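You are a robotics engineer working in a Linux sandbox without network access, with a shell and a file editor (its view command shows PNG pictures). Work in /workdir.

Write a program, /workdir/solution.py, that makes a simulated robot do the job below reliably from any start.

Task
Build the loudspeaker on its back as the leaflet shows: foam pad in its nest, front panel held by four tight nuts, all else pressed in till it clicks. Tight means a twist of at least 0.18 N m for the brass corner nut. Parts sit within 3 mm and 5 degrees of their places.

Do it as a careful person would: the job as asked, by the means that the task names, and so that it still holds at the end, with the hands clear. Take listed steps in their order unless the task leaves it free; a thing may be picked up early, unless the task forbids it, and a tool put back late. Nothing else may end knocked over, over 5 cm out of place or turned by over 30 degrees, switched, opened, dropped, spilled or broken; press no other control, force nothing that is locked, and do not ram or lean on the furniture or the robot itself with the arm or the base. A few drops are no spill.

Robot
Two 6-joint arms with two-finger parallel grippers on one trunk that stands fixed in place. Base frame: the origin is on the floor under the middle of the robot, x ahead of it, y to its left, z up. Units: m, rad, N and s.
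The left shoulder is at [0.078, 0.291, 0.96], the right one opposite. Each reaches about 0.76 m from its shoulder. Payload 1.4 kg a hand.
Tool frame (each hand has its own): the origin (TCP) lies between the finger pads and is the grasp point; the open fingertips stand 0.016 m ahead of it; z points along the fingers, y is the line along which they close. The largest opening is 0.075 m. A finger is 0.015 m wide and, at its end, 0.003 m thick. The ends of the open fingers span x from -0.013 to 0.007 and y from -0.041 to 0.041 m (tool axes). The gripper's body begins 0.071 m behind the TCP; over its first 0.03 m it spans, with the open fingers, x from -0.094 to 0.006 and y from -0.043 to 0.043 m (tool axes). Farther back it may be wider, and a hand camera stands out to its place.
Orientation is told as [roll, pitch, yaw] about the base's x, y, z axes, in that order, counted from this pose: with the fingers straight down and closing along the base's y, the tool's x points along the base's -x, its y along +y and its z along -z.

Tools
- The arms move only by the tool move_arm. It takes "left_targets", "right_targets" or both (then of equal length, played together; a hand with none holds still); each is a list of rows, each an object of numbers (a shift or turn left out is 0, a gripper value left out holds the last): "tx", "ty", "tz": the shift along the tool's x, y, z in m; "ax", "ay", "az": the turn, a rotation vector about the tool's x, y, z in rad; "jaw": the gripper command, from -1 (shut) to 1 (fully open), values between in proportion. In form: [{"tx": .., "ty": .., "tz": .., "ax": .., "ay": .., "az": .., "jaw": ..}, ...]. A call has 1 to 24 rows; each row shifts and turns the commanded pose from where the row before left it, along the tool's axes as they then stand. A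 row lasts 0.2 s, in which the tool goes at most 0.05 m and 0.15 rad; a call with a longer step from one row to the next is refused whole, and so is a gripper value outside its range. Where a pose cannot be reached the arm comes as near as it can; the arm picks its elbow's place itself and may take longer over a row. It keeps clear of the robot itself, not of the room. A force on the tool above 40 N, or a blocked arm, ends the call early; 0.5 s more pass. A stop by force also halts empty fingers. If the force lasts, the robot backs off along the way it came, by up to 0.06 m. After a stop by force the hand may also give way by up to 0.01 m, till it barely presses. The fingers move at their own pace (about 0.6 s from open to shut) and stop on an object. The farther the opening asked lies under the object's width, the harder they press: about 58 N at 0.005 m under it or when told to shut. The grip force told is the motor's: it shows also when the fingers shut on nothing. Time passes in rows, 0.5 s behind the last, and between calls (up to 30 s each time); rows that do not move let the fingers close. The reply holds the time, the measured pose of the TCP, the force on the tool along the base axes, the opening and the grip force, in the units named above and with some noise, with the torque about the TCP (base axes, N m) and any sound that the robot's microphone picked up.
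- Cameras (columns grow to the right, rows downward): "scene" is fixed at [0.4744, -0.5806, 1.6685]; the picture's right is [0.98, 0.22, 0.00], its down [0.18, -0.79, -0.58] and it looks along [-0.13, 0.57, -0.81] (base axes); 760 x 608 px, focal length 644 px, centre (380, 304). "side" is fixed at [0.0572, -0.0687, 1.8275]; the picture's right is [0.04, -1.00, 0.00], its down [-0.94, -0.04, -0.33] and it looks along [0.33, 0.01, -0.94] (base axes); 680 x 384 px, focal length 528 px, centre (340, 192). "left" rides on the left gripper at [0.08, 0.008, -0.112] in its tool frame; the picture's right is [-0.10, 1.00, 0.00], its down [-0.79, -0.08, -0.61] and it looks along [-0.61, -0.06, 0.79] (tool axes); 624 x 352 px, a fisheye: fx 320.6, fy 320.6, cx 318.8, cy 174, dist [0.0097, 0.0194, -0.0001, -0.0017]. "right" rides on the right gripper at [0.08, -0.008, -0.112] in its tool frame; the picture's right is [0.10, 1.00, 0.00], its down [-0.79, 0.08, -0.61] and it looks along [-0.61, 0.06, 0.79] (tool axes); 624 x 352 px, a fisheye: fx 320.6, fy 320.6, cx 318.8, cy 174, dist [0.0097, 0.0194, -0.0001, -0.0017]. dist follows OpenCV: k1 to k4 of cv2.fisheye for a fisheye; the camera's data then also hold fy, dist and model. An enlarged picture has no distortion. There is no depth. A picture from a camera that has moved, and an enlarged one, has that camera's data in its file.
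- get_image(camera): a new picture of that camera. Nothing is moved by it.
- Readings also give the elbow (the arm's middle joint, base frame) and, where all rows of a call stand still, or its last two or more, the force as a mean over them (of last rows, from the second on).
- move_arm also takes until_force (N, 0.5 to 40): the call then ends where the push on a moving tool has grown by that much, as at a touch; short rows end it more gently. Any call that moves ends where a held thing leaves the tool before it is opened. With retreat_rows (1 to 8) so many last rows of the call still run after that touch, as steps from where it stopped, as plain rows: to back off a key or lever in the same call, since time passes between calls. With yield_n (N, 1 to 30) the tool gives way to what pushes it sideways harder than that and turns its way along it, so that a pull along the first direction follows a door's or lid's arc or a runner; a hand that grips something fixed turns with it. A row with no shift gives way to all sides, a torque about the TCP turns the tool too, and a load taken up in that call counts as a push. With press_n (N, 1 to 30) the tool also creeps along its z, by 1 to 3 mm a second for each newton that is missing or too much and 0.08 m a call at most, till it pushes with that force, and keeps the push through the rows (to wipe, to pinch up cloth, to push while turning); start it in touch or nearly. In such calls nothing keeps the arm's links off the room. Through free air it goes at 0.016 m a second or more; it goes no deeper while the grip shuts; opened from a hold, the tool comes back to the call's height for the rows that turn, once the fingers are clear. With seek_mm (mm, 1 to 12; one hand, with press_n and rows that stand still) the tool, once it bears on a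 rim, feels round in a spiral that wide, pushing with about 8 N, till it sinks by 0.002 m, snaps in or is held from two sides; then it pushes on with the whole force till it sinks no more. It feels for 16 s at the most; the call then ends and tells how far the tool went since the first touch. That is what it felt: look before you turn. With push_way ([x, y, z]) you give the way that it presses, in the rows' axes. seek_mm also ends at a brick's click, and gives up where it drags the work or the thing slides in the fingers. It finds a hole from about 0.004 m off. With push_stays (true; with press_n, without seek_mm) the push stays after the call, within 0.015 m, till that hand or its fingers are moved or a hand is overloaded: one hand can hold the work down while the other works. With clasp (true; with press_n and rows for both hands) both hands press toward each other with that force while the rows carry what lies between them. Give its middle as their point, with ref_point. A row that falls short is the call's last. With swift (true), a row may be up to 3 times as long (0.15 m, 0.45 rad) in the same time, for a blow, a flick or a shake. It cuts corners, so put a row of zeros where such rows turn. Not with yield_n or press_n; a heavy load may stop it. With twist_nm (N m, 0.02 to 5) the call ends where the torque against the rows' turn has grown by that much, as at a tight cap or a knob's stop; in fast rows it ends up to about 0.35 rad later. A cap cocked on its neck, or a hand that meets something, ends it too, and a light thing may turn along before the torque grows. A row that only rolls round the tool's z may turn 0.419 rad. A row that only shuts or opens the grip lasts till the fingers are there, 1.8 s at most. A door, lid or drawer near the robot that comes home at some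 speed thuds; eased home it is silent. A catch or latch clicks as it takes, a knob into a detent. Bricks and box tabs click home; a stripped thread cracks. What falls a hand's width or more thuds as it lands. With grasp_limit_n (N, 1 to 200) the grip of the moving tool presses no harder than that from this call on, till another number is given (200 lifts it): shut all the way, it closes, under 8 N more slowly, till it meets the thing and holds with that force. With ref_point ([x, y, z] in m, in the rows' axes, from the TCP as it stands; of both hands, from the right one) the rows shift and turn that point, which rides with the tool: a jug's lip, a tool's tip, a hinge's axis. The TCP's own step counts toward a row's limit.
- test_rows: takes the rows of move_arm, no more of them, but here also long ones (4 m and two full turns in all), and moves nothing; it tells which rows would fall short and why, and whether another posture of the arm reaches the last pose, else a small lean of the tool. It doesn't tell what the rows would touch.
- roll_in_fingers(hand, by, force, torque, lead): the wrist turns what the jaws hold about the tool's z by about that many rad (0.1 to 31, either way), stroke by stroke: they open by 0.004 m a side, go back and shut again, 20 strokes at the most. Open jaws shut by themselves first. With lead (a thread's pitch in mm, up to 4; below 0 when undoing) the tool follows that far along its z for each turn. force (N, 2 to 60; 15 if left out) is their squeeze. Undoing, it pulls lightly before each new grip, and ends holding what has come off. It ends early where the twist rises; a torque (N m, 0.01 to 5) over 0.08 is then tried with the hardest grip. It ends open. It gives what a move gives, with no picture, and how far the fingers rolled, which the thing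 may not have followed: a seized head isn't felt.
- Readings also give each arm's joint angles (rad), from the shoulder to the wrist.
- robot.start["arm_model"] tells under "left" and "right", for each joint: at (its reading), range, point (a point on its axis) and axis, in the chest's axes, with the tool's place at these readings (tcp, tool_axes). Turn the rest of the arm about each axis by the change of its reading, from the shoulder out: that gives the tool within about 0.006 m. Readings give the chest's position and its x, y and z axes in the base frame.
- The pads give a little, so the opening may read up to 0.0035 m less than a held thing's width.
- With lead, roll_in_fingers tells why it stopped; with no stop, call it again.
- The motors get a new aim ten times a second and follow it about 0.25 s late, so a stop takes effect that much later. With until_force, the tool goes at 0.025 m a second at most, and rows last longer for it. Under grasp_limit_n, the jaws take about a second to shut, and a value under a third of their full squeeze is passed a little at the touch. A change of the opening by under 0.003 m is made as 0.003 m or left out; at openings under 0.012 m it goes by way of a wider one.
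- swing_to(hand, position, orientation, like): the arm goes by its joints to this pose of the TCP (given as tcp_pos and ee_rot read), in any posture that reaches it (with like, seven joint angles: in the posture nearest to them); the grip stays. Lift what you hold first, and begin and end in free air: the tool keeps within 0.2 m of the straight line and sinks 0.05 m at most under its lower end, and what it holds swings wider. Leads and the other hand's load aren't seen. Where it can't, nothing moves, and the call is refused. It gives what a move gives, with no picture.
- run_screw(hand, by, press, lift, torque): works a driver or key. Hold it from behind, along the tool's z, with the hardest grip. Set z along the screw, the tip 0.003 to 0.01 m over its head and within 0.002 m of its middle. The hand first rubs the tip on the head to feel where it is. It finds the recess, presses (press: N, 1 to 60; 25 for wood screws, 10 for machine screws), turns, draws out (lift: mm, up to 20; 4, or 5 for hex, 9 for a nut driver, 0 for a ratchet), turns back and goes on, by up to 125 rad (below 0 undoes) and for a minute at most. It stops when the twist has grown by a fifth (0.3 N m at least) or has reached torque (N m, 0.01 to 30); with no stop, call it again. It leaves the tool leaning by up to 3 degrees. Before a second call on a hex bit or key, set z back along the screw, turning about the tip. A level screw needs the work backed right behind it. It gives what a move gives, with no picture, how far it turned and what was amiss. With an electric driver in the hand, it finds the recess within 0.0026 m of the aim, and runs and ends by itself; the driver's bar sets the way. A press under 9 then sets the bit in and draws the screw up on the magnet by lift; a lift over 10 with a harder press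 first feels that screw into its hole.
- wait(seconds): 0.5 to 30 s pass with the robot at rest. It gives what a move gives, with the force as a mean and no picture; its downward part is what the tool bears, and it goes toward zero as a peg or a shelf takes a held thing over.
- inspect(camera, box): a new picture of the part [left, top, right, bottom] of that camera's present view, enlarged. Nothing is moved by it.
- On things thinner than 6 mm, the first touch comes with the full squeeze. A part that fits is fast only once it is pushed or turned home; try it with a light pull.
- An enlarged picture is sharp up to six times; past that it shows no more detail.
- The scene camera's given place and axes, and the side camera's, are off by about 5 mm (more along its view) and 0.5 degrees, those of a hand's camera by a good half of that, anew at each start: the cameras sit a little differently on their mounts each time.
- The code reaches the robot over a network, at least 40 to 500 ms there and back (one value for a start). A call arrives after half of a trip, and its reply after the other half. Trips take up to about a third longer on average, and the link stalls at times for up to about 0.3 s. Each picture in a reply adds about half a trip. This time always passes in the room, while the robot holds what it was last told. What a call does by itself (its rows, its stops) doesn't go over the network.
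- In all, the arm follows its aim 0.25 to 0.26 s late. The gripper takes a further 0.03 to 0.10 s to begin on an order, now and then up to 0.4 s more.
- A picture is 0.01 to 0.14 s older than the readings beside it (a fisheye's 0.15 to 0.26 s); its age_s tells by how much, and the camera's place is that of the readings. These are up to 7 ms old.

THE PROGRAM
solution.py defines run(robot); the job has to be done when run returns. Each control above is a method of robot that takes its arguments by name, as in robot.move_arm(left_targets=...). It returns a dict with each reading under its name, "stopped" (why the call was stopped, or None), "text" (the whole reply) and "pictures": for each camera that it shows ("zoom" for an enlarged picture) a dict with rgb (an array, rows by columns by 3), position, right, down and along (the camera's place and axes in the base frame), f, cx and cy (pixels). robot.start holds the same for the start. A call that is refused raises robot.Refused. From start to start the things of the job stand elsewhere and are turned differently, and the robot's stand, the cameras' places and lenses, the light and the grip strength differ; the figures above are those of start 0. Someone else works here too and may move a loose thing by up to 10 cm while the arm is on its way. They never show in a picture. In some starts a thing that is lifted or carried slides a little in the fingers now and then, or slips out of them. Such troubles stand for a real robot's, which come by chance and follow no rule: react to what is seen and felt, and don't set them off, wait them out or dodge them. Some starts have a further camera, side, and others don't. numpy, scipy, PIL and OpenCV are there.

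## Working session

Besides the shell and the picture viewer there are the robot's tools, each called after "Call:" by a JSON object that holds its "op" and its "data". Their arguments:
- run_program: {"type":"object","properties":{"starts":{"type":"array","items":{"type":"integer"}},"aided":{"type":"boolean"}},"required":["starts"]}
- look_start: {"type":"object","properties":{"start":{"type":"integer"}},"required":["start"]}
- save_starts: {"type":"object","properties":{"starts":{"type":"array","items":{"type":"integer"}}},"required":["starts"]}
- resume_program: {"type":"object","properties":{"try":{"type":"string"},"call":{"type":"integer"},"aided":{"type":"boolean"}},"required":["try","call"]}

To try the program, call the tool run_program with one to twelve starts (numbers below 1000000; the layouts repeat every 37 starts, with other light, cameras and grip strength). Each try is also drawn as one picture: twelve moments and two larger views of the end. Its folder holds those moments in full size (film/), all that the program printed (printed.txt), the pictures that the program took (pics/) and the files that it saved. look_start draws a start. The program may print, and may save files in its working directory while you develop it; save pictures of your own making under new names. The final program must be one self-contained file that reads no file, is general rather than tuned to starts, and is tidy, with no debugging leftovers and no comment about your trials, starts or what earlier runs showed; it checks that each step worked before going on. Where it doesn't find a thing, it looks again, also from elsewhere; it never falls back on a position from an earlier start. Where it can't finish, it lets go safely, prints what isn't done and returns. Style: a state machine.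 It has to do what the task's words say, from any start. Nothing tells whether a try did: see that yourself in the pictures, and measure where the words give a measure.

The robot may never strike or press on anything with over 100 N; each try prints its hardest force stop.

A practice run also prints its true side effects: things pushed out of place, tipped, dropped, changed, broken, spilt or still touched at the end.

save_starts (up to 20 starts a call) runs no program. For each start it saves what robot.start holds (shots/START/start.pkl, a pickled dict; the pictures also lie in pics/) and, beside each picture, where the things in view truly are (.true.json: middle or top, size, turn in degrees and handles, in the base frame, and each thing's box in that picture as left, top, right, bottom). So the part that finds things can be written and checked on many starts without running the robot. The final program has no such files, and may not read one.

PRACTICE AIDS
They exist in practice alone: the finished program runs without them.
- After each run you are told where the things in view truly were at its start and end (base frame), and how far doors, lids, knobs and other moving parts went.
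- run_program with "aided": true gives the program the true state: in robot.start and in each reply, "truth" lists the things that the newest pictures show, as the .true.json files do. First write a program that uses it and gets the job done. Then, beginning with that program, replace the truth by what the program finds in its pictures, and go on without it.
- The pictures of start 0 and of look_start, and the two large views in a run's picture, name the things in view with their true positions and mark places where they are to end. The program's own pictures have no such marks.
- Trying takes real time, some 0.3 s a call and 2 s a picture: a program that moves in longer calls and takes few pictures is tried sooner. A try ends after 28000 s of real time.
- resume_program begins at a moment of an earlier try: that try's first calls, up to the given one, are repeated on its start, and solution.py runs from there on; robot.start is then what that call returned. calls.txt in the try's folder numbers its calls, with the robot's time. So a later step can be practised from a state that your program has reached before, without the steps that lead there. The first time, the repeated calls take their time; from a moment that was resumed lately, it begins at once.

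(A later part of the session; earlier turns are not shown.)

```bash
cd /workdir && cat src/40_arm.py
```

```text
# ---------------------------------------------------------------- one arm

JOINTS = [0, 1, 3, 4, 5, 6]
SQUARE = np.array([0, 0, np.pi / 2, 0, np.pi / 2, 0])
STIFFNESS = np.array([80.0, 80, 80, 10, 10, 10])
LINK_MASS = np.array([1.3, 0.9, 0.45, 0.4, 0.7])
MAX_OPENING = 0.075
# Calibration: joint zeros, sag, backlash, shift and tilt of the base, shift and tilt of the hand.
CAL_SPREAD = np.r_[[.02, .02, .02, .04, .05, .06], [1e-6, 1e-3, 3e-3, 6e-3, 8e-3, 1e-6], [1e-6] * 3, .012, 1e-6, 1e-6,
                   [7e-4] * 6, [.012] * 3, [.015] * 2, [.004] * 3, [.004] * 2]
CAL_USUAL = np.r_[[0] * 6, [0, 1e-3, 2e-3, 5e-3, 5e-3, 0], [0] * 3, .008, 0, 0,
                  [-2.2e-3, -1.3e-3, -2e-4, -4e-4, -1.5e-3, -1.2e-3], [0] * 10]


class Chain:
    """The kinematics of an arm as its readings tell them."""

    def __init__(self, start, side):
        model = start["arm_model"][side]
        chest = np.array(start["chest position"])
        self.range = np.array(model["range"])[JOINTS]
        self.zero = np.array(model["at"])[JOINTS]
        self.points = np.array(model["point"])[JOINTS] + chest
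        self.axes = unit(np.array(model["axis"])[JOINTS])
        u, _, vt = np.linalg.svd(np.array(model["tool_axes"]).T)
        self.tool = pose(u @ vt, np.array(model["tcp"]) + chest)
        self.tool, self.points, self.axes = self.links(SQUARE)
        self.zero = SQUARE
        self.sense = np.sign((self.axes * [Z, Y, Y, Y, Z, X]).sum(1))
        self.base, self.shoulder, elbow, pitch = self.points[:4]
        wrist = np.r_[self.points[4, :2], self.points[5, 2]]
        self.wrist_in_tool = moved(inv(self.tool), wrist)
        self.lengths = [np.linalg.norm(d) for d in (elbow - self.shoulder, pitch - elbow, wrist - pitch)]
        self.crook = np.arctan2(*(pitch - elbow)[[0, 2]])

    def links(self, q):
        """The tool's pose, and a point on each joint's axis with that axis."""
        R, p, points, axes = np.eye(3), np.zeros(3), np.empty((6, 3)), np.empty((6, 3))
        for i in range(6):
            points[i], axes[i] = R @ self.points[i] + p, R @ self.axes[i]
            R = R @ turn(self.axes[i] * (q[i] - self.zero[i]))
            p = points[i] - R @ self.points[i]
        return pose(R, p) @ self.tool, points, axes

    def jacobian(self, q):
        T, points, axes = self.links(q)
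        return T, np.vstack([np.cross(axes, T[:3, 3] - points).T, axes.T])

    def solve(self, T):
        """Joint angles for many poses at once, and how far they stay inside the arm's limits (rad)."""
        upper, fore, neck = self.lengths
        w = T[..., :3, :3] @ self.wrist_in_tool + T[..., :3, 3] - self.base
        a1 = np.arctan2(w[..., 1], w[..., 0])
        M = turn(np.multiply.outer(-a1, Z)) @ T[..., :3, :3] @ self.tool[:3, :3].T
        pitch = np.arctan2(-M[..., 2, 0], M[..., 0, 0])
        r = np.hypot(w[..., 0], w[..., 1]) - (self.shoulder - self.base)[0] - neck * np.cos(pitch)
        h = w[..., 2] - (self.shoulder - self.base)[2] + neck * np.sin(pitch)
        c = (r * r + h * h - upper ** 2 - fore ** 2) / (2 * upper * fore)
        bend = np.arccos(np.clip(c, -1, 1))
        a2 = np.arctan2(r, h) - np.arctan2(fore * np.sin(bend), upper + fore * np.cos(bend))
        a3 = bend - self.crook
        q = SQUARE + self.sense * np.stack([a1, a2, a3, wrap(pitch - a2 - a3), np.arcsin(np.clip(M[..., 1, 0], -1, 1)),
                                            np.arctan2(-M[..., 1, 2], M[..., 1, 1])], -1)
        room = np.minimum(q - self.range[:, 0], self.range[:, 1] - q)
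        room[..., 2] = np.minimum(room[..., 2], bend - 0.3 - 3 * np.maximum(c - 1, 0))
        room[..., 4] -= 0.25
        return q, room.min(-1)

    def exact(self, T):
        q = self.solve(T)[0]
        C, J = self.jacobian(q)
        return q + np.linalg.solve(J.T @ J + 1e-6 * np.eye(6), J.T @ gap(C, T))

    def weight(self, q, load):
        """The torque that the arm's own weight and a load (N) put on each joint."""
        T, p, axes = self.links(q)
        middles = np.array([(p[1] + p[2]) / 2, (p[2] + p[3]) / 2, p[4], p[5], moved(T, [-0.044, 0, -0.09]), T[:3, 3]])
        weights = np.r_[9.81 * LINK_MASS, load]
        levers = np.array([weights[max(i - 1, 0):] @ (middles[max(i - 1, 0):] - p[i]) for i in range(6)])
        return levers[:, 0] * axes[:, 1] - levers[:, 1] * axes[:, 0]


class Calibration:
    """Where the hand truly is at given joint readings, learnt from what its camera sees."""

    def __init__(self, chain):
        self.chain, self.values, self.seen = chain, CAL_USUAL.copy(), []
        self.cov, self.load = np.diag(CAL_SPREAD ** 2), 0.0

    def terms(self, q, slack):
        torque = self.chain.weight(q, self.load)
        return np.hstack([np.eye(6), np.diag(torque), np.diag(np.tanh(torque / 0.03)), np.diag(slack)])

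    def ends(self):
        v = self.values
        R = turn(np.r_[v[27:29], 0])
        base = pose(R, v[24:27] + self.chain.shoulder - R @ self.chain.shoulder)
        return base, pose(turn(np.r_[v[32:34], 0]), v[29:32])

    def true(self, q, slack):
        base, hand = self.ends()
        return base @ self.chain.links(q + self.terms(q, slack) @ self.values[:24])[0] @ hand

    def rough_joints(self, T):
        """Joint readings for many true poses, sag and backlash left out, with the room to the limits."""
        base, hand = self.ends()
        q, room = self.chain.solve(inv(base) @ T @ inv(hand))
        q = q - self.values[:6]
        return q, np.minimum(room, np.minimum(q - self.chain.range[:, 0], self.chain.range[:, 1] - q).min(-1))

    def joints(self, T, slack):
        base, hand = self.ends()
        true = q = self.chain.exact(inv(base) @ T @ inv(hand))
        for _ in range(2):
            q = true - self.terms(q, slack) @ self.values[:24]
        return q

    def slopes(self, q, slack):
        T, J = self.chain.jacobian(q + self.values[:6])
        lever = T[:3, 3] - self.chain.shoulder
        return np.c_[J @ self.terms(q, slack), np.eye(6)[:, :3], np.r_[np.cross(X, lever), X], np.r_[np.cross(Y, lever), Y],
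                     np.r_[T[:3, :3], np.zeros((3, 3))], np.r_[np.zeros((3, 2)), T[:3, :2]]]

    def doubt(self, q, slack):
        """Covariance of the hand's true pose."""
        A = self.slopes(q, slack)
        return A @ self.cov @ A.T + np.diag([5e-4] * 3 + [2e-3] * 3) ** 2

    def learn(self, q, slack, T, cov):
        self.seen.append((q, slack, T, np.linalg.inv(cov + np.diag([3e-4] * 3 + [1.2e-3] * 3) ** 2)))
        for rounds in range(4):
            H = np.diag(CAL_SPREAD ** -2.0)
            g = H @ (CAL_USUAL - self.values)
            for q, slack, T, W in self.seen:
                A, e = self.slopes(q, slack), gap(self.true(q, slack), T)
                W = W / (1 + (e @ W @ e / 25 if rounds else 0))
                H, g = H + A.T @ W @ A, g + A.T @ W @ e
            self.cov = np.linalg.inv(H)
            self.values = self.values + self.cov @ g


class Link:
    """Calls the robot's controls and counts the clicks that its microphone picks up."""

    def __init__(self, robot):
        self.robot, self.start, self.clicks = robot, robot.start, 0

    def __call__(self, control, **arguments):
        try:
            reply = getattr(self.robot, control)(**arguments)
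        except self.robot.Refused as refusal:
            raise Stopped(str(refusal)) from None
        self.clicks += any(line.startswith("heard") and ("snap" in line or "click" in line)
                           for line in reply["text"].splitlines())
        return reply


# A moving joint trails its command by its sag plus or minus its play (rad); both are learnt on the way.
USUAL_SAG = np.array([0, -3.5, -3, 0, 0, 0]) * 1e-3
USUAL_PLAY = np.array([7.5, 25, 14, 16, 12.5, 13]) * 1e-3
WRIST_LAG = np.array([0, 0, 0, 0.45, 0.45, 0.45])
LIFT, FINE_JOINTS = 1, [1, 3, 4, 5]
STILL = np.zeros(6)
ZOOMS = {"wide": 210, "normal": 160, "close": 100}


def jaw(opening):
    return float(np.clip(2 * opening / MAX_OPENING - 1, -1, 1))


class Arm:
    """Moves one arm by its joints, allowing for their friction, and takes pictures with its camera."""

    def __init__(self, link, side):
        self.link, self.side, self.sign = link, side, 1 if side == "left" else -1
        self.chain = Chain(link.start, side)
        self.calibration = Calibration(self.chain)
        self.q = None
        self.read(link.start)
        self.aim, self.way, self.adrift = self.q.copy(), STILL, True
        self.sag, self.play_width = USUAL_SAG.copy(), USUAL_PLAY.copy()
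        picture = link.start["pictures"][side]
        self.camera = inv(self.reading) @ View(picture).T
        self.lens = picture["f"], picture["cx"], picture["cy"], np.array(picture["rgb"].shape[1::-1])
        self.grip_frame, self.finger_doubt, self.barred = np.eye(4), 6.0, []
        self.held, self.H = None, None

    def read(self, reply):
        side = self.side
        self.reading = pose(Rotation.from_euler("xyz", reply[f"{side}_ee_rot"]).as_matrix() @ FINGERS_DOWN,
                            reply[f"{side}_tcp_pos"])
        before, self.q = self.q, self.chain.exact(self.reading)
        if before is not None:
            pulled = self.aim - self.q - self.lead(STILL)
            self.way = np.where((np.abs(self.q - before) > 0.002) | (np.abs(pulled) > 0.7 * self.play_width),
                                np.sign(pulled), self.way)
        self.force, self.torque = np.array(reply[f"{side}_force"]), np.array(reply[f"{side}_ft_torque"])
        self.opening = reply[f"{side}_gripper_width"]

    @property
    def T(self):
        """Where the hand truly is."""
        return self.calibration.true(self.q, self.way) @ self.grip_frame

    @property
    def eye(self):
        """The camera's place in the hand's axes."""
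        return (inv(self.grip_frame) @ self.camera)[:3, 3]

    def hulls(self):
        """Boxes round the arm's links."""
        joints = np.vstack([self.chain.links(self.q)[1][1:], moved(self.T, [self.eye, -0.04 * (X + Z)])])
        cube = 0.05 * grid((-1, 1), (-1, 1), (-1, 1))
        return [np.vstack([a + cube, b + cube]) for a, b in zip(joints, joints[1:])]

    def joints(self, T, way=STILL):
        return self.calibration.joints(T @ inv(self.grip_frame), way)

    def rates(self, point):
        """How a point of the hand (tool axes) shifts and turns with each joint."""
        T, J = self.chain.jacobian(self.q)
        return np.vstack([J[:3] + np.cross(J[3:].T, T[:3, :3] @ point).T, J[3:]])

    def bearing(self, force, point=np.zeros(3)):
        """How far the commands must lead the joints for the hand to push with this force at this point."""
        return self.rates(point)[:3].T @ force / STIFFNESS

    def lead(self, way):
        return self.sag + way * self.play_width + self.bearing(self.calibration.load * Z)

    def rows(self, aims, pace):
        """Rows for move_arm along straight lines in joint space, each with the aim that it ends at."""
        rows = []
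        for last, aim in zip([self.aim] + aims, aims):
            count, size = 1, np.inf
            while size > pace:
                path = np.linspace(last, aim, count + 1)
                poses = np.array([self.chain.links(q)[0] for q in path])
                steps = inv(poses[:-1]) @ poses[1:]
                shifts, turns = steps[:, :3, 3], rotvec(steps[:, :3, :3])
                size = max(np.linalg.norm(shifts, axis=1).max() / 0.048, np.linalg.norm(turns, axis=1).max() / 0.145,
                           np.abs(aim - last).max() / count / 0.17)
                count = max(count + 1, int(count * size / pace))
            rows += [(q, dict(zip(("tx", "ty", "tz", "ax", "ay", "az"), values)))
                     for q, values in zip(path[1:], np.c_[shifts, turns].tolist())]
        return rows

    def send(self, rows, **options):
        for first in range(0, len(rows), 24):
            batch = rows[first:first + 24]
            reply = self.link("move_arm", **{f"{self.side}_targets": [row for _, row in batch]}, **options)
            self.aim = batch[-1][0]
            self.read(reply)
            if reply["stopped"] or "out of reach" in reply["text"]:
                self.aim, self.adrift = self.q + self.lead(STILL), True
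                raise Stopped(reply["stopped"]) if reply["stopped"] else OutOfReach("a pose is out of the arm's reach")

    def play(self, aims, rest=0, pace=1.0, opening=None, then=None, **options):
        """Commands the joints through the aims, then rests; the fingers go to `opening` at first and `then` in the rest."""
        rows = self.rows(list(aims) + [aims[-1]] * rest, pace)
        if opening is not None:
            rows[0][1]["jaw"] = jaw(opening)
        if then is not None:
            rows[-rest][1].update(jaw=jaw(then), tx=1e-5)
        self.send(rows, **options)

    def anchor(self):
        """Sets the command anew after a stop, in free air."""
        T = self.chain.links(self.aim)[0]
        angles = Rotation.from_matrix(T[:3, :3] @ FINGERS_DOWN).as_euler("xyz")
        self.read(self.link("swing_to", hand=self.side, position=T[:3, 3].tolist(), orientation=angles.tolist(),
                            like=np.insert(self.aim, 2, 0).tolist()))
        self.adrift = False

    def follow(self, path, rest=2, pace=1.0, free=True, **options):
        """Takes the joints along a path, each command leading its joint by what friction holds back."""
        aims, way, run = [], STILL, STILL
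        for last, q in zip([self.q] + list(path), path):
            step = q - last
            now = np.where(np.abs(step) > 0.0008, np.sign(step), way)
            run, way = np.abs(step) + run * (now == way), now
            if not aims:
                aims.append(last + self.lead(0.8 * way))
            aims.append(q + self.lead(way))
        self.play(aims, rest, pace, **options)
        if free and rest >= 2 and not self.adrift:
            miss = np.where(run > 0.012, np.clip(path[-1] - self.q, -0.015, 0.015), 0)
            self.sag = self.sag + 0.25 * miss + 0.05 * (USUAL_SAG - self.sag)
            self.play_width = np.clip(self.play_width + 0.12 * way * miss, 0.5 * USUAL_PLAY, 2 * USUAL_PLAY)

    def glide(self, T, **options):
        """Takes the hand to T on a straight line."""
        far = gap(self.T, T)
        count = int(max(np.linalg.norm(far[:3]) / 0.016, np.linalg.norm(far[3:]) / 0.08)) + 1
        way = np.sign(self.joints(T) - self.q)
        self.follow([self.joints(P, way) for P in blend(self.T, T, np.arange(1, count + 1) / count)], **options)

    def sweep(self, poses, push=0.0):
        """Aims that take the hand briskly through the poses, pushing down with so many newtons."""
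        path = np.array([self.joints(T) for T in poses])
        speeds = np.gradient(path, axis=0)
        ways = np.tanh(speeds / np.abs(speeds).max() / 0.015)
        speeds[[0, -1]] *= [[0.5], [0]]
        return [q + self.lead(way) + WRIST_LAG * speed + self.bearing(-Z * push) for q, way, speed in zip(path, ways, speeds)]

    def lifted(self, q, height):
        """The joints with the hand higher: straight up as far as the arm reaches, then by the shoulder alone."""
        T, heights = self.chain.links(q)[0], np.linspace(height, 0, 9)
        straight = heights[np.argmax(np.r_[self.chain.solve(shift(np.outer(heights[:-1], Z)) @ T)[1] > 0.02, True])]
        q = self.chain.exact(shift(0, 0, straight) @ T) if straight else q.copy()
        q[LIFT] += (height - straight) / self.chain.jacobian(q)[1][2, LIFT]
        return q

    def rise(self, height):
        self.follow([self.lifted(self.q, height * part) for part in (0.25, 0.5, 0.75, 1)], pace=0.5)
        if self.adrift:
            self.anchor()

    def fine_step(self, point, move, angle):
        """The turns of the shoulder's lift and the wrist that shift a point of the hand and turn it about the upright."""
        rates, step = self.rates(point), np.zeros(6)
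        if angle is None:
            step[FINE_JOINTS[:3]] = np.linalg.solve(rates[:3, FINE_JOINTS[:3]], move)
        else:
            step[FINE_JOINTS] = np.linalg.solve(rates[[0, 1, 2, 5]][:, FINE_JOINTS], np.r_[move, angle])
        return step, np.abs(step) * (np.linalg.norm(rates[:3], axis=0) + 0.1 * np.abs(rates[5]))

    def trim(self, point, goal, within, R=None, tries=6):
        """Brings a point of the hand (tool axes) to the goal and, if R is given, the hand to that heading."""
        extra, last = STILL, STILL
        for _ in range(tries):
            miss, angle = goal - moved(self.T, point), None if R is None else rotvec(R @ self.T[:3, :3].T)[2]
            if np.linalg.norm(miss[:2]) < within and abs(miss[2]) < 2 * within and abs(angle or 0) < 8 * within:
                return
            step, effect = self.fine_step(point, miss, angle)
            step *= effect > np.array([0, 1.5, 0, 0.5, 0.5, 0.5]) * within
            extra = np.where(step * last > 0, extra + 0.7 * step, 0)
            aim = self.q + step + extra + self.lead(np.sign(step))
            self.play([(aim + self.q + self.lead(np.sign(step) * 0.5)) / 2, aim], rest=2)
            last = step

    def lower(self, point, depth):
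        """Lowers the hand by the shoulder alone, which leaves the wrist at rest."""
        step = np.zeros(6)
        step[LIFT] = -depth / self.rates(point)[2, LIFT]
        self.follow([self.q + step], pace=0.1, free=False)

    def rub(self, point, move, angle, force):
        """Slides a point of the hand sideways while it bears down with a light force."""
        step = self.fine_step(point, move, angle)[0]
        step[LIFT] = 0
        way = np.sign(step)
        way[LIFT] = -np.sign(self.rates(point)[2, LIFT])
        base, drag = self.q + self.lead(way) + self.bearing(-Z * force, point), self.bearing(0.4 * force * unit(move), point)
        self.play([base + drag / 2 - 0.3 * np.sign(step) * self.play_width, base + drag + step / 2, base + drag + step], rest=1)

    def push(self, point, force):
        """Pushes straight down at a point of the hand."""
        ahead = self.bearing(-Z * force, point)
        aim = self.q + ahead + self.lead(np.sign(ahead) * (np.abs(ahead) > 0.004))
        self.play([(self.aim + aim) / 2, aim], rest=1)

    def relax(self):
        self.play([self.q + self.lead(STILL)], rest=1, pace=0.3)

    def set_opening(self, opening, **options):
        self.play([self.aim], opening=opening, **options)

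    def look(self, zoom="normal", at=None):
        """A picture from the hand's camera, centred on a point if one is given."""
        f, cx, cy, size = self.lens
        hand, middle = self.calibration.true(self.q, self.way), np.array([cx, cy])
        if at is not None:
            c = moved(inv(hand @ self.camera), at)
            middle = middle + f * unit(c[:2]) * np.arctan2(np.linalg.norm(c[:2]), c[2])
        half = np.array([ZOOMS[zoom], 60])
        middle = np.clip(middle, half, size - half)
        box = np.r_[middle - half, middle + half].round().astype(int).tolist()
        view = View(self.link("inspect", camera=self.side, box=box)["pictures"]["zoom"])
        view.in_hand = inv(self.reading) @ view.T
        view.T = hand @ view.in_hand
        view.cover([moved(self.T, hull) for hull in hand_hulls(self.opening, self.finger_doubt)])
        return view

    def learn_from(self, view, landmarks):
        """Corrects the calibration, and the view's pose, by things whose places are known."""
        hand = self.calibration.true(self.q, self.way)
        twists = np.linalg.cholesky(self.calibration.doubt(self.q, self.way))
        found = fit_hard([view], landmarks, hand[:3, 3], twists)
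        view.blurred.clear()
        if found.score < 0.6 or found.count < 50:
            return False
        self.calibration.learn(self.q, self.way, inv(found.move) @ hand, np.linalg.inv(found.information + np.eye(6)))
        view.T = inv(found.move) @ view.T
        return True

    def find_fingers(self, views):
        """Learns where the fingers are from views that show them open."""
        views = [copy(view) for view in views]
        for view in views:
            view.T, view.free, view.blurred = view.in_hand, np.ones_like(view.free), {}
        found = fit_hard(views, [(finger_shape(), np.eye(4))], np.zeros(3), spreads(np.eye(3) * 0.004, np.eye(3) * 0.003))
        if found.score > 0.5:
            self.grip_frame, self.finger_doubt = found.move, 1.5
        return found.score > 0.5
```

```bash
cd /workdir && cat src/30_models.py src/50_scene.py
```

```text
# ---------------------------------------------------------------- the things of the job (mm)

CORNERS = [(1, 1), (1, -1), (-1, -1), (-1, 1)]
BOARD_THICKNESS, FLOOR, RIM, FACE, STUD_TOP = 10.5, 10.0, 84.0, 93.0, 105.0
STUDS = [(97 * i, 57 * j) for i, j in CORNERS]
HOLES = [(-36, 0, 43), (70, 0, 16.5), (37, 44, 12.4), (37, -44, 12.4)]
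BOARD_HALF, PANEL_REST = (150, 380), (0, 178, 14)


def board_shape():
    """The work board with its pegs and the rails under the panel; the origin is on its top."""
    s = Shape().rect((-146.7, -377), (146.7, 377), 0)
    for y in (-215, -270):
        s.cylinder(-28, y, 7, 0, 16)
    for x, half in ((-82, 62), (16, 62), (102, 32)):
        s.box((x - 5, PANEL_REST[1] - half, 0), (x + 5, PANEL_REST[1] + half, PANEL_REST[2]))
    return s


def leaflet_shape():
    """What the hands keep off behind the board, where the leaflet leans back."""
    s = Shape().box((270, -900, 0), (600, 900, 95))
    for x in range(153, 260, 15):
        s.box((x, -900, 0), (600, 160, np.clip(1.9 * (x - 140), 95, 275)))
    return s.box((270, -900, 0), (600, 160, 275))


def trunk_shape():
    s = Shape().box((-50, -460, 845), (150, 460, 885))
    for y in (-300, 300):
        s.cylinder(60, y, 65, 885, 1050)
    return s


def cabinet_shape():
    s = Shape()
    s.rect((-109.8, -70), (109.8, 70), RIM).rect((-109.8, -70), (109.8, 70), 0).rect((-99.6, -59.6), (99.6, 59.6), RIM)
    s.box((-110, -70, 0), (110, 70, FLOOR)).circle(52, 16, FLOOR, 14.1).circle(52, -19, FLOOR, 7.6)
    for i in (1, -1):
        s.box((-109.8, 59.6 * i, 0), (109.8, 70 * i, RIM)).box((99.6 * i, -70, 0), (109.8 * i, 70, RIM))
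    for i, j in CORNERS:
        s.line((109.8 * i, 70 * j, 0), (109.8 * i, 70 * j, RIM)).box((90 * i, 50 * j, 0), (100 * i, 60 * j, RIM))
        s.cylinder(97 * i, 57 * j, 3, RIM, STUD_TOP, "s")
        for grown in (0, 4):
            x, y, z = 52 + (22.8 + grown) * i, (35.7 + grown) * j, FLOOR + 6
            s.line((x, y, z), (x, 24.7 * j, z)).line((x, y, z), (52 + 11.8 * i, y, z))
    return s


def panel_shape():
    holes = HOLES + [(x, y, 3.25) for x, y in STUDS]
    s = Shape().box((-110, -70, 0), (110, 70, FACE - RIM), "t", holes)
    for x, y, r in holes:
        s.circle(x, y, FACE - RIM, r)
        if r > 10:
            s.circle(x, y, 0, r)
    return s


def crossover_shape():
    s = Shape().box((-22, -35, 0), (22, 35, 3.7), "tsb").box((-20, -31.6, 3.7), (-14.1, -2.1, 8.5), "t")
    s.cylinder(0, 16, 14.1, 26, 28, "tb").cylinder(0, 16, 13.5, 5.7, 26, "s").cylinder(0, 16, 14.1, 3.7, 5.7)
    return s.cylinder(0, -19, 11, 3.7, 10, "tTs", 8.5)


def capacitor_shape():
    return Shape().cylinder(0, 0, 8, 0.6, 31.4, "s").cylinder(0, 0, 7.3, 0, 32, "tb")


def foam_shape():
    return Shape().box((-40.2, -25, 2), (40.2, 25, 24.2), "tsb").box((-37, -22, 0), (37, 22, 26))


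def nut_shape():
    return Shape().cylinder(0, 0, 11.2, 0, 11, "tsbT", 3.3)


def tube_shape():
    s = Shape().cylinder(0, 0, 10.9, 0, 1.5, "bB", 9.4).cylinder(0, 0, 12.05, 1.5, 30, "s", 9.5)
    return s.cylinder(0, 0, 15, 30, 39, "tsbT", 9.5)


def tweeter_shape():
    s = Shape().cylinder(0, 0, 15, 0, 16, "sb").cylinder(0, 0, 22, 16, 24.2, "tsb")
    return s.circle(0, 0, 25.4, 11).cylinder(0, 0, 7, 24.2, 31)


def woofer_shape():
    s = Shape().cylinder(0, 0, 25.7, 0, 14, "sb").cylinder(0, 0, 28, 14, 30).cylinder(0, 0, 40, 34, 41)
    s.cylinder(0, 0, 50, 41.3, 44.3, "tbT", 41).circle(0, 0, 42, 34.4)
    return s.cylinder(0, 0, 11, 41.3, 55, "s").cylinder(0, 0, 7, 55, 64)


def ring_shape():
    return Shape().cylinder(0, 0, 51, 0, 9, "tbTB", 42)


# A finger's cut at several depths: tool z, x of its slanting edge, thickness.
FINGER = np.array([(16, -7.5, 3), (2, -17, 5), (-11, -28, 7), (-25, -43, 12.5), (-38, -57, 18), (-58, -85, 28),
                   (-72, -95, 30)])


def finger_shape():
    """The outline of the open fingers as their own camera sees it, in tool axes."""
    outline = np.array([(-39.3, 39.4, -22.3), (-23, 37.8, -7), (-12.8, 37.5, 5.2), (-6.2, 37.5, 13.4), (6.5, 37.5, 16),
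                        (6.5, 40.5, 16), (7, 42.6, 2.1), (7.5, 44.5, -11.1), (7.5, 50.2, -25.4), (7.5, 55.9, -38.6)])
    s = Shape()
    for points in (outline, outline * [1, -1, 1]):
            s.line(a, b)
    return s


def hand_hulls(opening, spare):
    """Convex pieces that hold the fingers and the gripper's body, in tool axes, grown by `spare` mm."""
    pieces = [[(x, side * (opening * 500 + y), z + spare * (z > 15)) for z, back, thick in pair
               for x in (back - spare, 7.5 + spare) for y in (-spare, thick + spare)]
              for side in (1, -1) for pair in zip(FINGER, FINGER[1:])]
    pieces.append([(x, y, z) for x in (-97, 10) for y in (-48, 48) for z in (-68 + spare, -100)])
    return [np.array(piece) * MM for piece in pieces]


def hand_points(opening):
    """Points all over the hand and its camera, closest together at the fingertips, in tool axes."""
    points = []
    for z in (16, 12, 7, 1, -6, -14, -23, -34, -46, -58, -70):
        back, thick = (np.interp(-z, -FINGER[:, 0], FINGER[:, k]) for k in (1, 2))
        xs = np.linspace(back, 7, 3 + int(-back / 20))
        ys = (0, thick) if thick < 12 else (0, thick / 2, thick)
        points += [(x, side * (opening * 500 + y), z) for x in xs for y in ys for side in (1, -1)]
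    points += [(x, y, -69) for x in np.linspace(-96, 9, 7) for y in np.linspace(-45, 45, 5)]
    points += [(x, y, z) for x, y in [(-96, -45), (-96, 0), (-96, 45), (10, -45), (10, 0), (10, 45)] for z in (-85, -103)]
    points += [p + (-44, 0, z) for p in 42 * around(8) for z in (-135, -175, -215)]
    points += [(x, y, z) for x in (62, 82, 102) for y in (-26, 0, 26) for z in (-95, -135)]
    points += [(x, y, -118) for x in (15, 38) for y in (-14, 14)]
    return np.array(points) * MM


# ---------------------------------------------------------------- what stands where, and how to hold it

Grasps = namedtuple("Grasps", "G width cost")
Press = namedtuple("Press", "point opening")
PAD_POINTS = [(-1, 6), (-1, 10), (2, 12), (-4, 12)]
FINGERTIP = np.array([6.5, 0, 16]) * MM


def pinches(points, headings, leans, width, cost=0.0, lowest=-np.inf):
    """Tool poses that put a point of the pads on a point of the part; `lowest` bounds the fingertips from below."""
    rows = np.array([(*p, h, lean, *pad) for p in points for h in headings for lean in leans for pad in PAD_POINTS], float)
    R = leaning(*(rows[:, 3:5].T * DEG))
    p = rows[:, :3] - np.einsum("nij,nj->ni", R[..., [0, 2]], rows[:, 5:])
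    keep = (p[:, 2:] + R[:, 2, [0, 2]] @ np.array([(-6.5, 6.5), (14, 16)])).min(1) >= lowest
    return Grasps(pose(R, p * MM)[keep], np.full(keep.sum(), width * MM), cost + 0.06 * (rows[keep, 6] - 6))


def joined(*grasps):
    return Grasps(*(np.concatenate(column) for column in zip(*grasps)))


class Kind:
    """A sort of part. Lengths go in as mm.

    turns: it looks the same after 1/turns of a turn about its axis (0: after any turn)
    entry: how far above its seat it first meets it;  short: how far above its seat it is let go
    lying: the tilt of its axis when it lies on its side;  press: where and how fingertips can press it home
    """

    def __init__(self, name, shape, turns, grasps=None, entry=0.0, short=0.0, lying=0.0, weight=0.0, grip=200.0,
                 clicks=True, press=None):
        self.name, self.shape, self.turns, self.grasps = name, shape, turns, grasps
        self.entry, self.short, self.lying = entry * MM, short * MM, lying * DEG
        self.weight, self.grip, self.clicks = weight, grip, clicks
        self.press = press and Press(np.array(press[0]) * MM, press[1] * MM)
        self.corners = shape.corners()
        self.middle = np.array([0, 0, self.corners[:, 2].max() / 2])
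        self.overturn = pose(turn(X * np.pi), 2 * self.middle)
        self.reach = np.linalg.norm(self.corners[:, :2], axis=1).max()
        self.size = np.linalg.norm(self.corners - self.middle, axis=1).max()
        self.zoom = "close" if self.size < 0.04 else "normal" if self.size < 0.1 else "wide"
        self.skin = np.vstack([self.corners] + [grid(*np.linspace(a[:2], b[:2], 9).T, a[2:])
                                                for solid, a, b, _ in shape.solids if solid == "box"])

    def spins(self):
        count = self.turns or 24
        return spin(np.arange(count) * 2 * np.pi / count)


def make_kinds():
    leans, any_lean = range(-35, 56, 5), range(-135, 136, 5)

    def on_axis(heights, width, leans=leans, **options):
        return pinches([(0, 0, z) for z in heights], (0,), leans, width, **options)

    web = np.degrees(np.arctan2(44, 73))
    panel = joined(
        pinches([(30, 0, 5)], (90, -90), leans, 46.5, lowest=-7),
        pinches([(-36, 56.5, 5), (-36, -56.5, 5)], (0, 180), leans, 27, 0.8, lowest=-7),
        pinches([(-94.5, 0, 5)], (90, -90), leans, 31, 3.0, lowest=-7),
        *(pinches([(13.6, 29.9 * j, 5)], (web * j + 90, web * j - 90), leans, 30, 0.4, lowest=-7) for j in (1, -1)))
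    crossover = pinches([(0, 16, 21)], range(0, 360, 10), leans, 28, lowest=11)
    foam = pinches([(x, 0, 17) for x in (-12, 0, 12)], (0, 180), leans, 50, lowest=8)
    tube = joined(on_axis((10, 16), 24, any_lean), on_axis((34,), 30, any_lean))
    ring = pinches([(0, 46.5 * j, z) for j in (1, -1) for z in (6.5, 8)], (0,), leans, 9, lowest=2)
    return {kind.name: kind for kind in (
        Kind("cabinet", cabinet_shape(), 1),
        Kind("crossover", crossover_shape(), 1, crossover, entry=6, weight=0.8, press=((0, 9, 28), 0)),
        Kind("capacitor", capacitor_shape(), 0, on_axis((10, 16, 21, 26), 16, any_lean), entry=6.3, lying=90,
             press=((0, 0, 32), 0)),
        Kind("foam", foam_shape(), 2, foam, entry=7, grip=6, clicks=False, press=((0, 0, 26), 25)),
        Kind("panel", panel_shape(), 1, panel, entry=STUD_TOP - RIM, weight=2.5, clicks=False, press=((25, 0, 9), 40)),
        Kind("nut", nut_shape(), 0, on_axis((7, 9), 22.5, lowest=2), entry=STUD_TOP - FACE, short=6, weight=0.3, grip=30,
             clicks=False),
        Kind("tube", tube_shape(), 0, tube, entry=30, short=12, lying=84.3, grip=30, press=((0, 0, 39), 21.5)),
        Kind("tweeter", tweeter_shape(), 0, on_axis((21, 23), 44, lowest=17), entry=15, weight=1.0, press=((0, 0, 25), 32)),
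        Kind("woofer", woofer_shape(), 0, on_axis((51, 54), 22, lowest=45.5), entry=41.3, weight=4.5, press=((0, 0, 65), 0)),
        Kind("ring", ring_shape(), 0, ring, entry=1, press=((46.5, 0, 9), 0)))}


# The leaflet's steps in their order: a kind of part and its seat in the cabinet (mm).
LEAFLET = ([("crossover", (52, 0, FLOOR)), ("capacitor", (52, -19, 13.7)), ("foam", (-45, 0, FLOOR)), ("panel", (0, 0, RIM))]
           + [("nut", (*STUDS[i], FACE)) for i in (2, 0, 3, 1)] + [("tube", (37, y, 63)) for y in (-44, 44)]
           + [("tweeter", (70, 0, 78)), ("woofer", (-36, 0, 51.7)), ("ring", (-36, 0, 96))])


class Thing:
    """A part on the table. `seated`: it has gone into the cabinet; `up`: the evidence that its top end is truly its top."""

    def __init__(self, kind, T, seated=False):
        self.kind, self.T, self.seated, self.up, self.failures = kind, T, seated, 0.0, 0

    @property
    def part(self):
        return self.kind.shape, self.T

    @property
    def middle(self):
        return moved(self.T, self.kind.middle)

    def update(self, T):
        """Takes a new pose; of those that look the same, the one nearest to the old."""
        if self.kind.name == "capacitor" and T[:3, 2] @ self.T[:3, 2] < 0:
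            T = T @ self.kind.overturn
        if self.kind.turns:
            self.T = max(T @ self.kind.spins(), key=lambda same: same[:3, 0] @ self.T[:3, 0])
        else:
            self.T = pose(swing(self.T[:3, 2], T[:3, 2]) @ self.T[:3, :3], T[:3, 3])

    def flip(self):
        self.T, self.up = self.T @ self.kind.overturn, -self.up


class Relief:
    """The heights of everything on the table, to tell how clear of it a hand is."""
    ORIGIN, SIZE, MARGINS, UNIT = np.array([0, -0.7]), (850, 1400), (0, 2, 4, 7, 12, 18), 1e-4

    def __init__(self, board, parts):
        self.ground = np.full(self.SIZE, (board[2, 3] - BOARD_THICKNESS * MM) / self.UNIT, np.int16)
        self.stamp(self.ground, Shape().box((*BOARD_HALF, -10), (-BOARD_HALF[0], -BOARD_HALF[1], 0)), board)
        self.layers = [np.zeros(self.SIZE, np.int16)]
        for shape, T in parts:
            self.stamp(self.layers[0], shape, T)
        for inner, outer in zip(self.MARGINS, self.MARGINS[1:]):
            disc = cv2.getStructuringElement(cv2.MORPH_ELLIPSE, (2 * (outer - inner) + 1,) * 2)
            self.layers.append(cv2.dilate(self.layers[-1], disc))

    def cells(self, points):
        return np.clip(((points[..., :2] - self.ORIGIN) / MM + 0.5).astype(int), 0, np.array(self.SIZE) - 1)

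    def stamp(self, heights, shape, T):
        for corners, holes in shape.hulls():
            corners = moved(T, corners)
            cells = self.cells(corners)
            low, high = cells.min(0), cells.max(0) + 1
            mask = np.zeros(high - low, np.uint8)
            cv2.fillConvexPoly(mask, cv2.convexHull((cells - low)[:, ::-1].astype(np.int32)), 1)
            for x, y, r in holes if abs(T[2, 2]) > 0.99 else ():
                centre = self.cells(moved(T, [x, y, 0])) - low
                cv2.circle(mask, (int(centre[1]), int(centre[0])), int(r / MM), 0, -1)
            patch = heights[low[0]:high[0], low[1]:high[1]]
            patch[mask > 0] = np.maximum(patch[mask > 0], corners[:, 2].max() / self.UNIT)

    def height(self, points, layer=0):
        i, j = np.moveaxis(self.cells(np.asarray(points)), -1, 0)
        return np.maximum(self.ground[i, j], self.layers[layer][i, j]) * self.UNIT

    def clearance(self, poses, points):
        """For each pose: how far the points stay from the things, and how far above the table or board."""
        result = np.zeros((2, len(poses)))
        for first in range(0, len(poses), 200):
            some = poses[first:first + 200]
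            world = points @ np.swapaxes(some[:, :3, :3], 1, 2) + some[:, None, :3, 3]
            index, z = self.cells(world) @ (self.SIZE[1], 1), world[..., 2]
            clear = np.max([np.minimum(z - layer.take(index) * self.UNIT, (margin + 0.5) * MM)
                            for margin, layer in zip(self.MARGINS, self.layers)], 0)
            result[:, first:first + 200] = clear.min(1), (z - self.ground.take(index) * self.UNIT).min(1)
        return result


class Scene:
    def __init__(self, kinds, board):
        self.kinds, self.board, self.board_shape = kinds, board, board_shape()
        self.cabinet = Thing(kinds["cabinet"], board, seated=True)
        self.panel = Thing(kinds["panel"], board @ shift(np.array(PANEL_REST) * MM))
        self.things = [self.cabinet, self.panel]
        self.trunk, self.leaflet = (trunk_shape(), np.eye(4)), (leaflet_shape(), board)

    def loose(self, name):
        return [thing for thing in self.things if thing.kind.name == name and not thing.seated]

    def add(self, kind, T):
        thing = self.panel if kind is self.panel.kind else Thing(kind, T)
        thing.T = T
        self.things.append(thing)

    def under(self, point, kind):
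        """The place on the ground under a point."""
        return np.r_[point[:2], self.ground(point, kind)]

    @property
    def assembly(self):
        return [thing for thing in self.things if thing.seated]

    def move_assembly(self, T):
        """Sets the cabinet, with all that is in it, level on the board at about T."""
        move = shift(T[0, 3], T[1, 3], self.board[2, 3]) @ spin(yaw_of(T)) @ inv(self.cabinet.T)
        for thing in self.assembly:
            thing.T = move @ thing.T

    def parts(self, *without):
        return [thing.part for thing in self.things if thing not in without] + [(self.board_shape, self.board)]

    def relief(self, *without):
        return Relief(self.board, self.parts(*without) + [self.trunk, self.leaflet])

    def ground(self, points, kind=None):
        """The height of the surface that a part would rest on at each point."""
        surfaces = [(self.board, BOARD_HALF, 0)]
        if kind is self.panel.kind:
            surfaces += [(self.board, BOARD_HALF, PANEL_REST[2]), (self.cabinet.T, (110, 70), RIM)]
        elif kind is not self.cabinet.kind:
            surfaces += [(self.cabinet.T, (110, 70), FLOOR), (self.panel.T, (110, 70), FACE - RIM)]
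        height = np.full(np.shape(points)[:-1], self.board[2, 3] - BOARD_THICKNESS * MM)
        for T, half, top in surfaces:
            over = (np.abs(moved(inv(T), points)[..., :2]) < np.array(half) * MM).all(-1)
            height = np.where(over, np.maximum(height, T[2, 3] + top * MM), height)
        return height

    def dropped(self, kind, T, tilted=False):
        """The part lowered till it rests on the ground under its middle or, if tilted, under any corner."""
        corners = moved(T, kind.corners)
        return shift(0, 0, (self.ground(corners if tilted else moved(T, kind.middle), kind) - corners[:, 2]).max()) @ T
```

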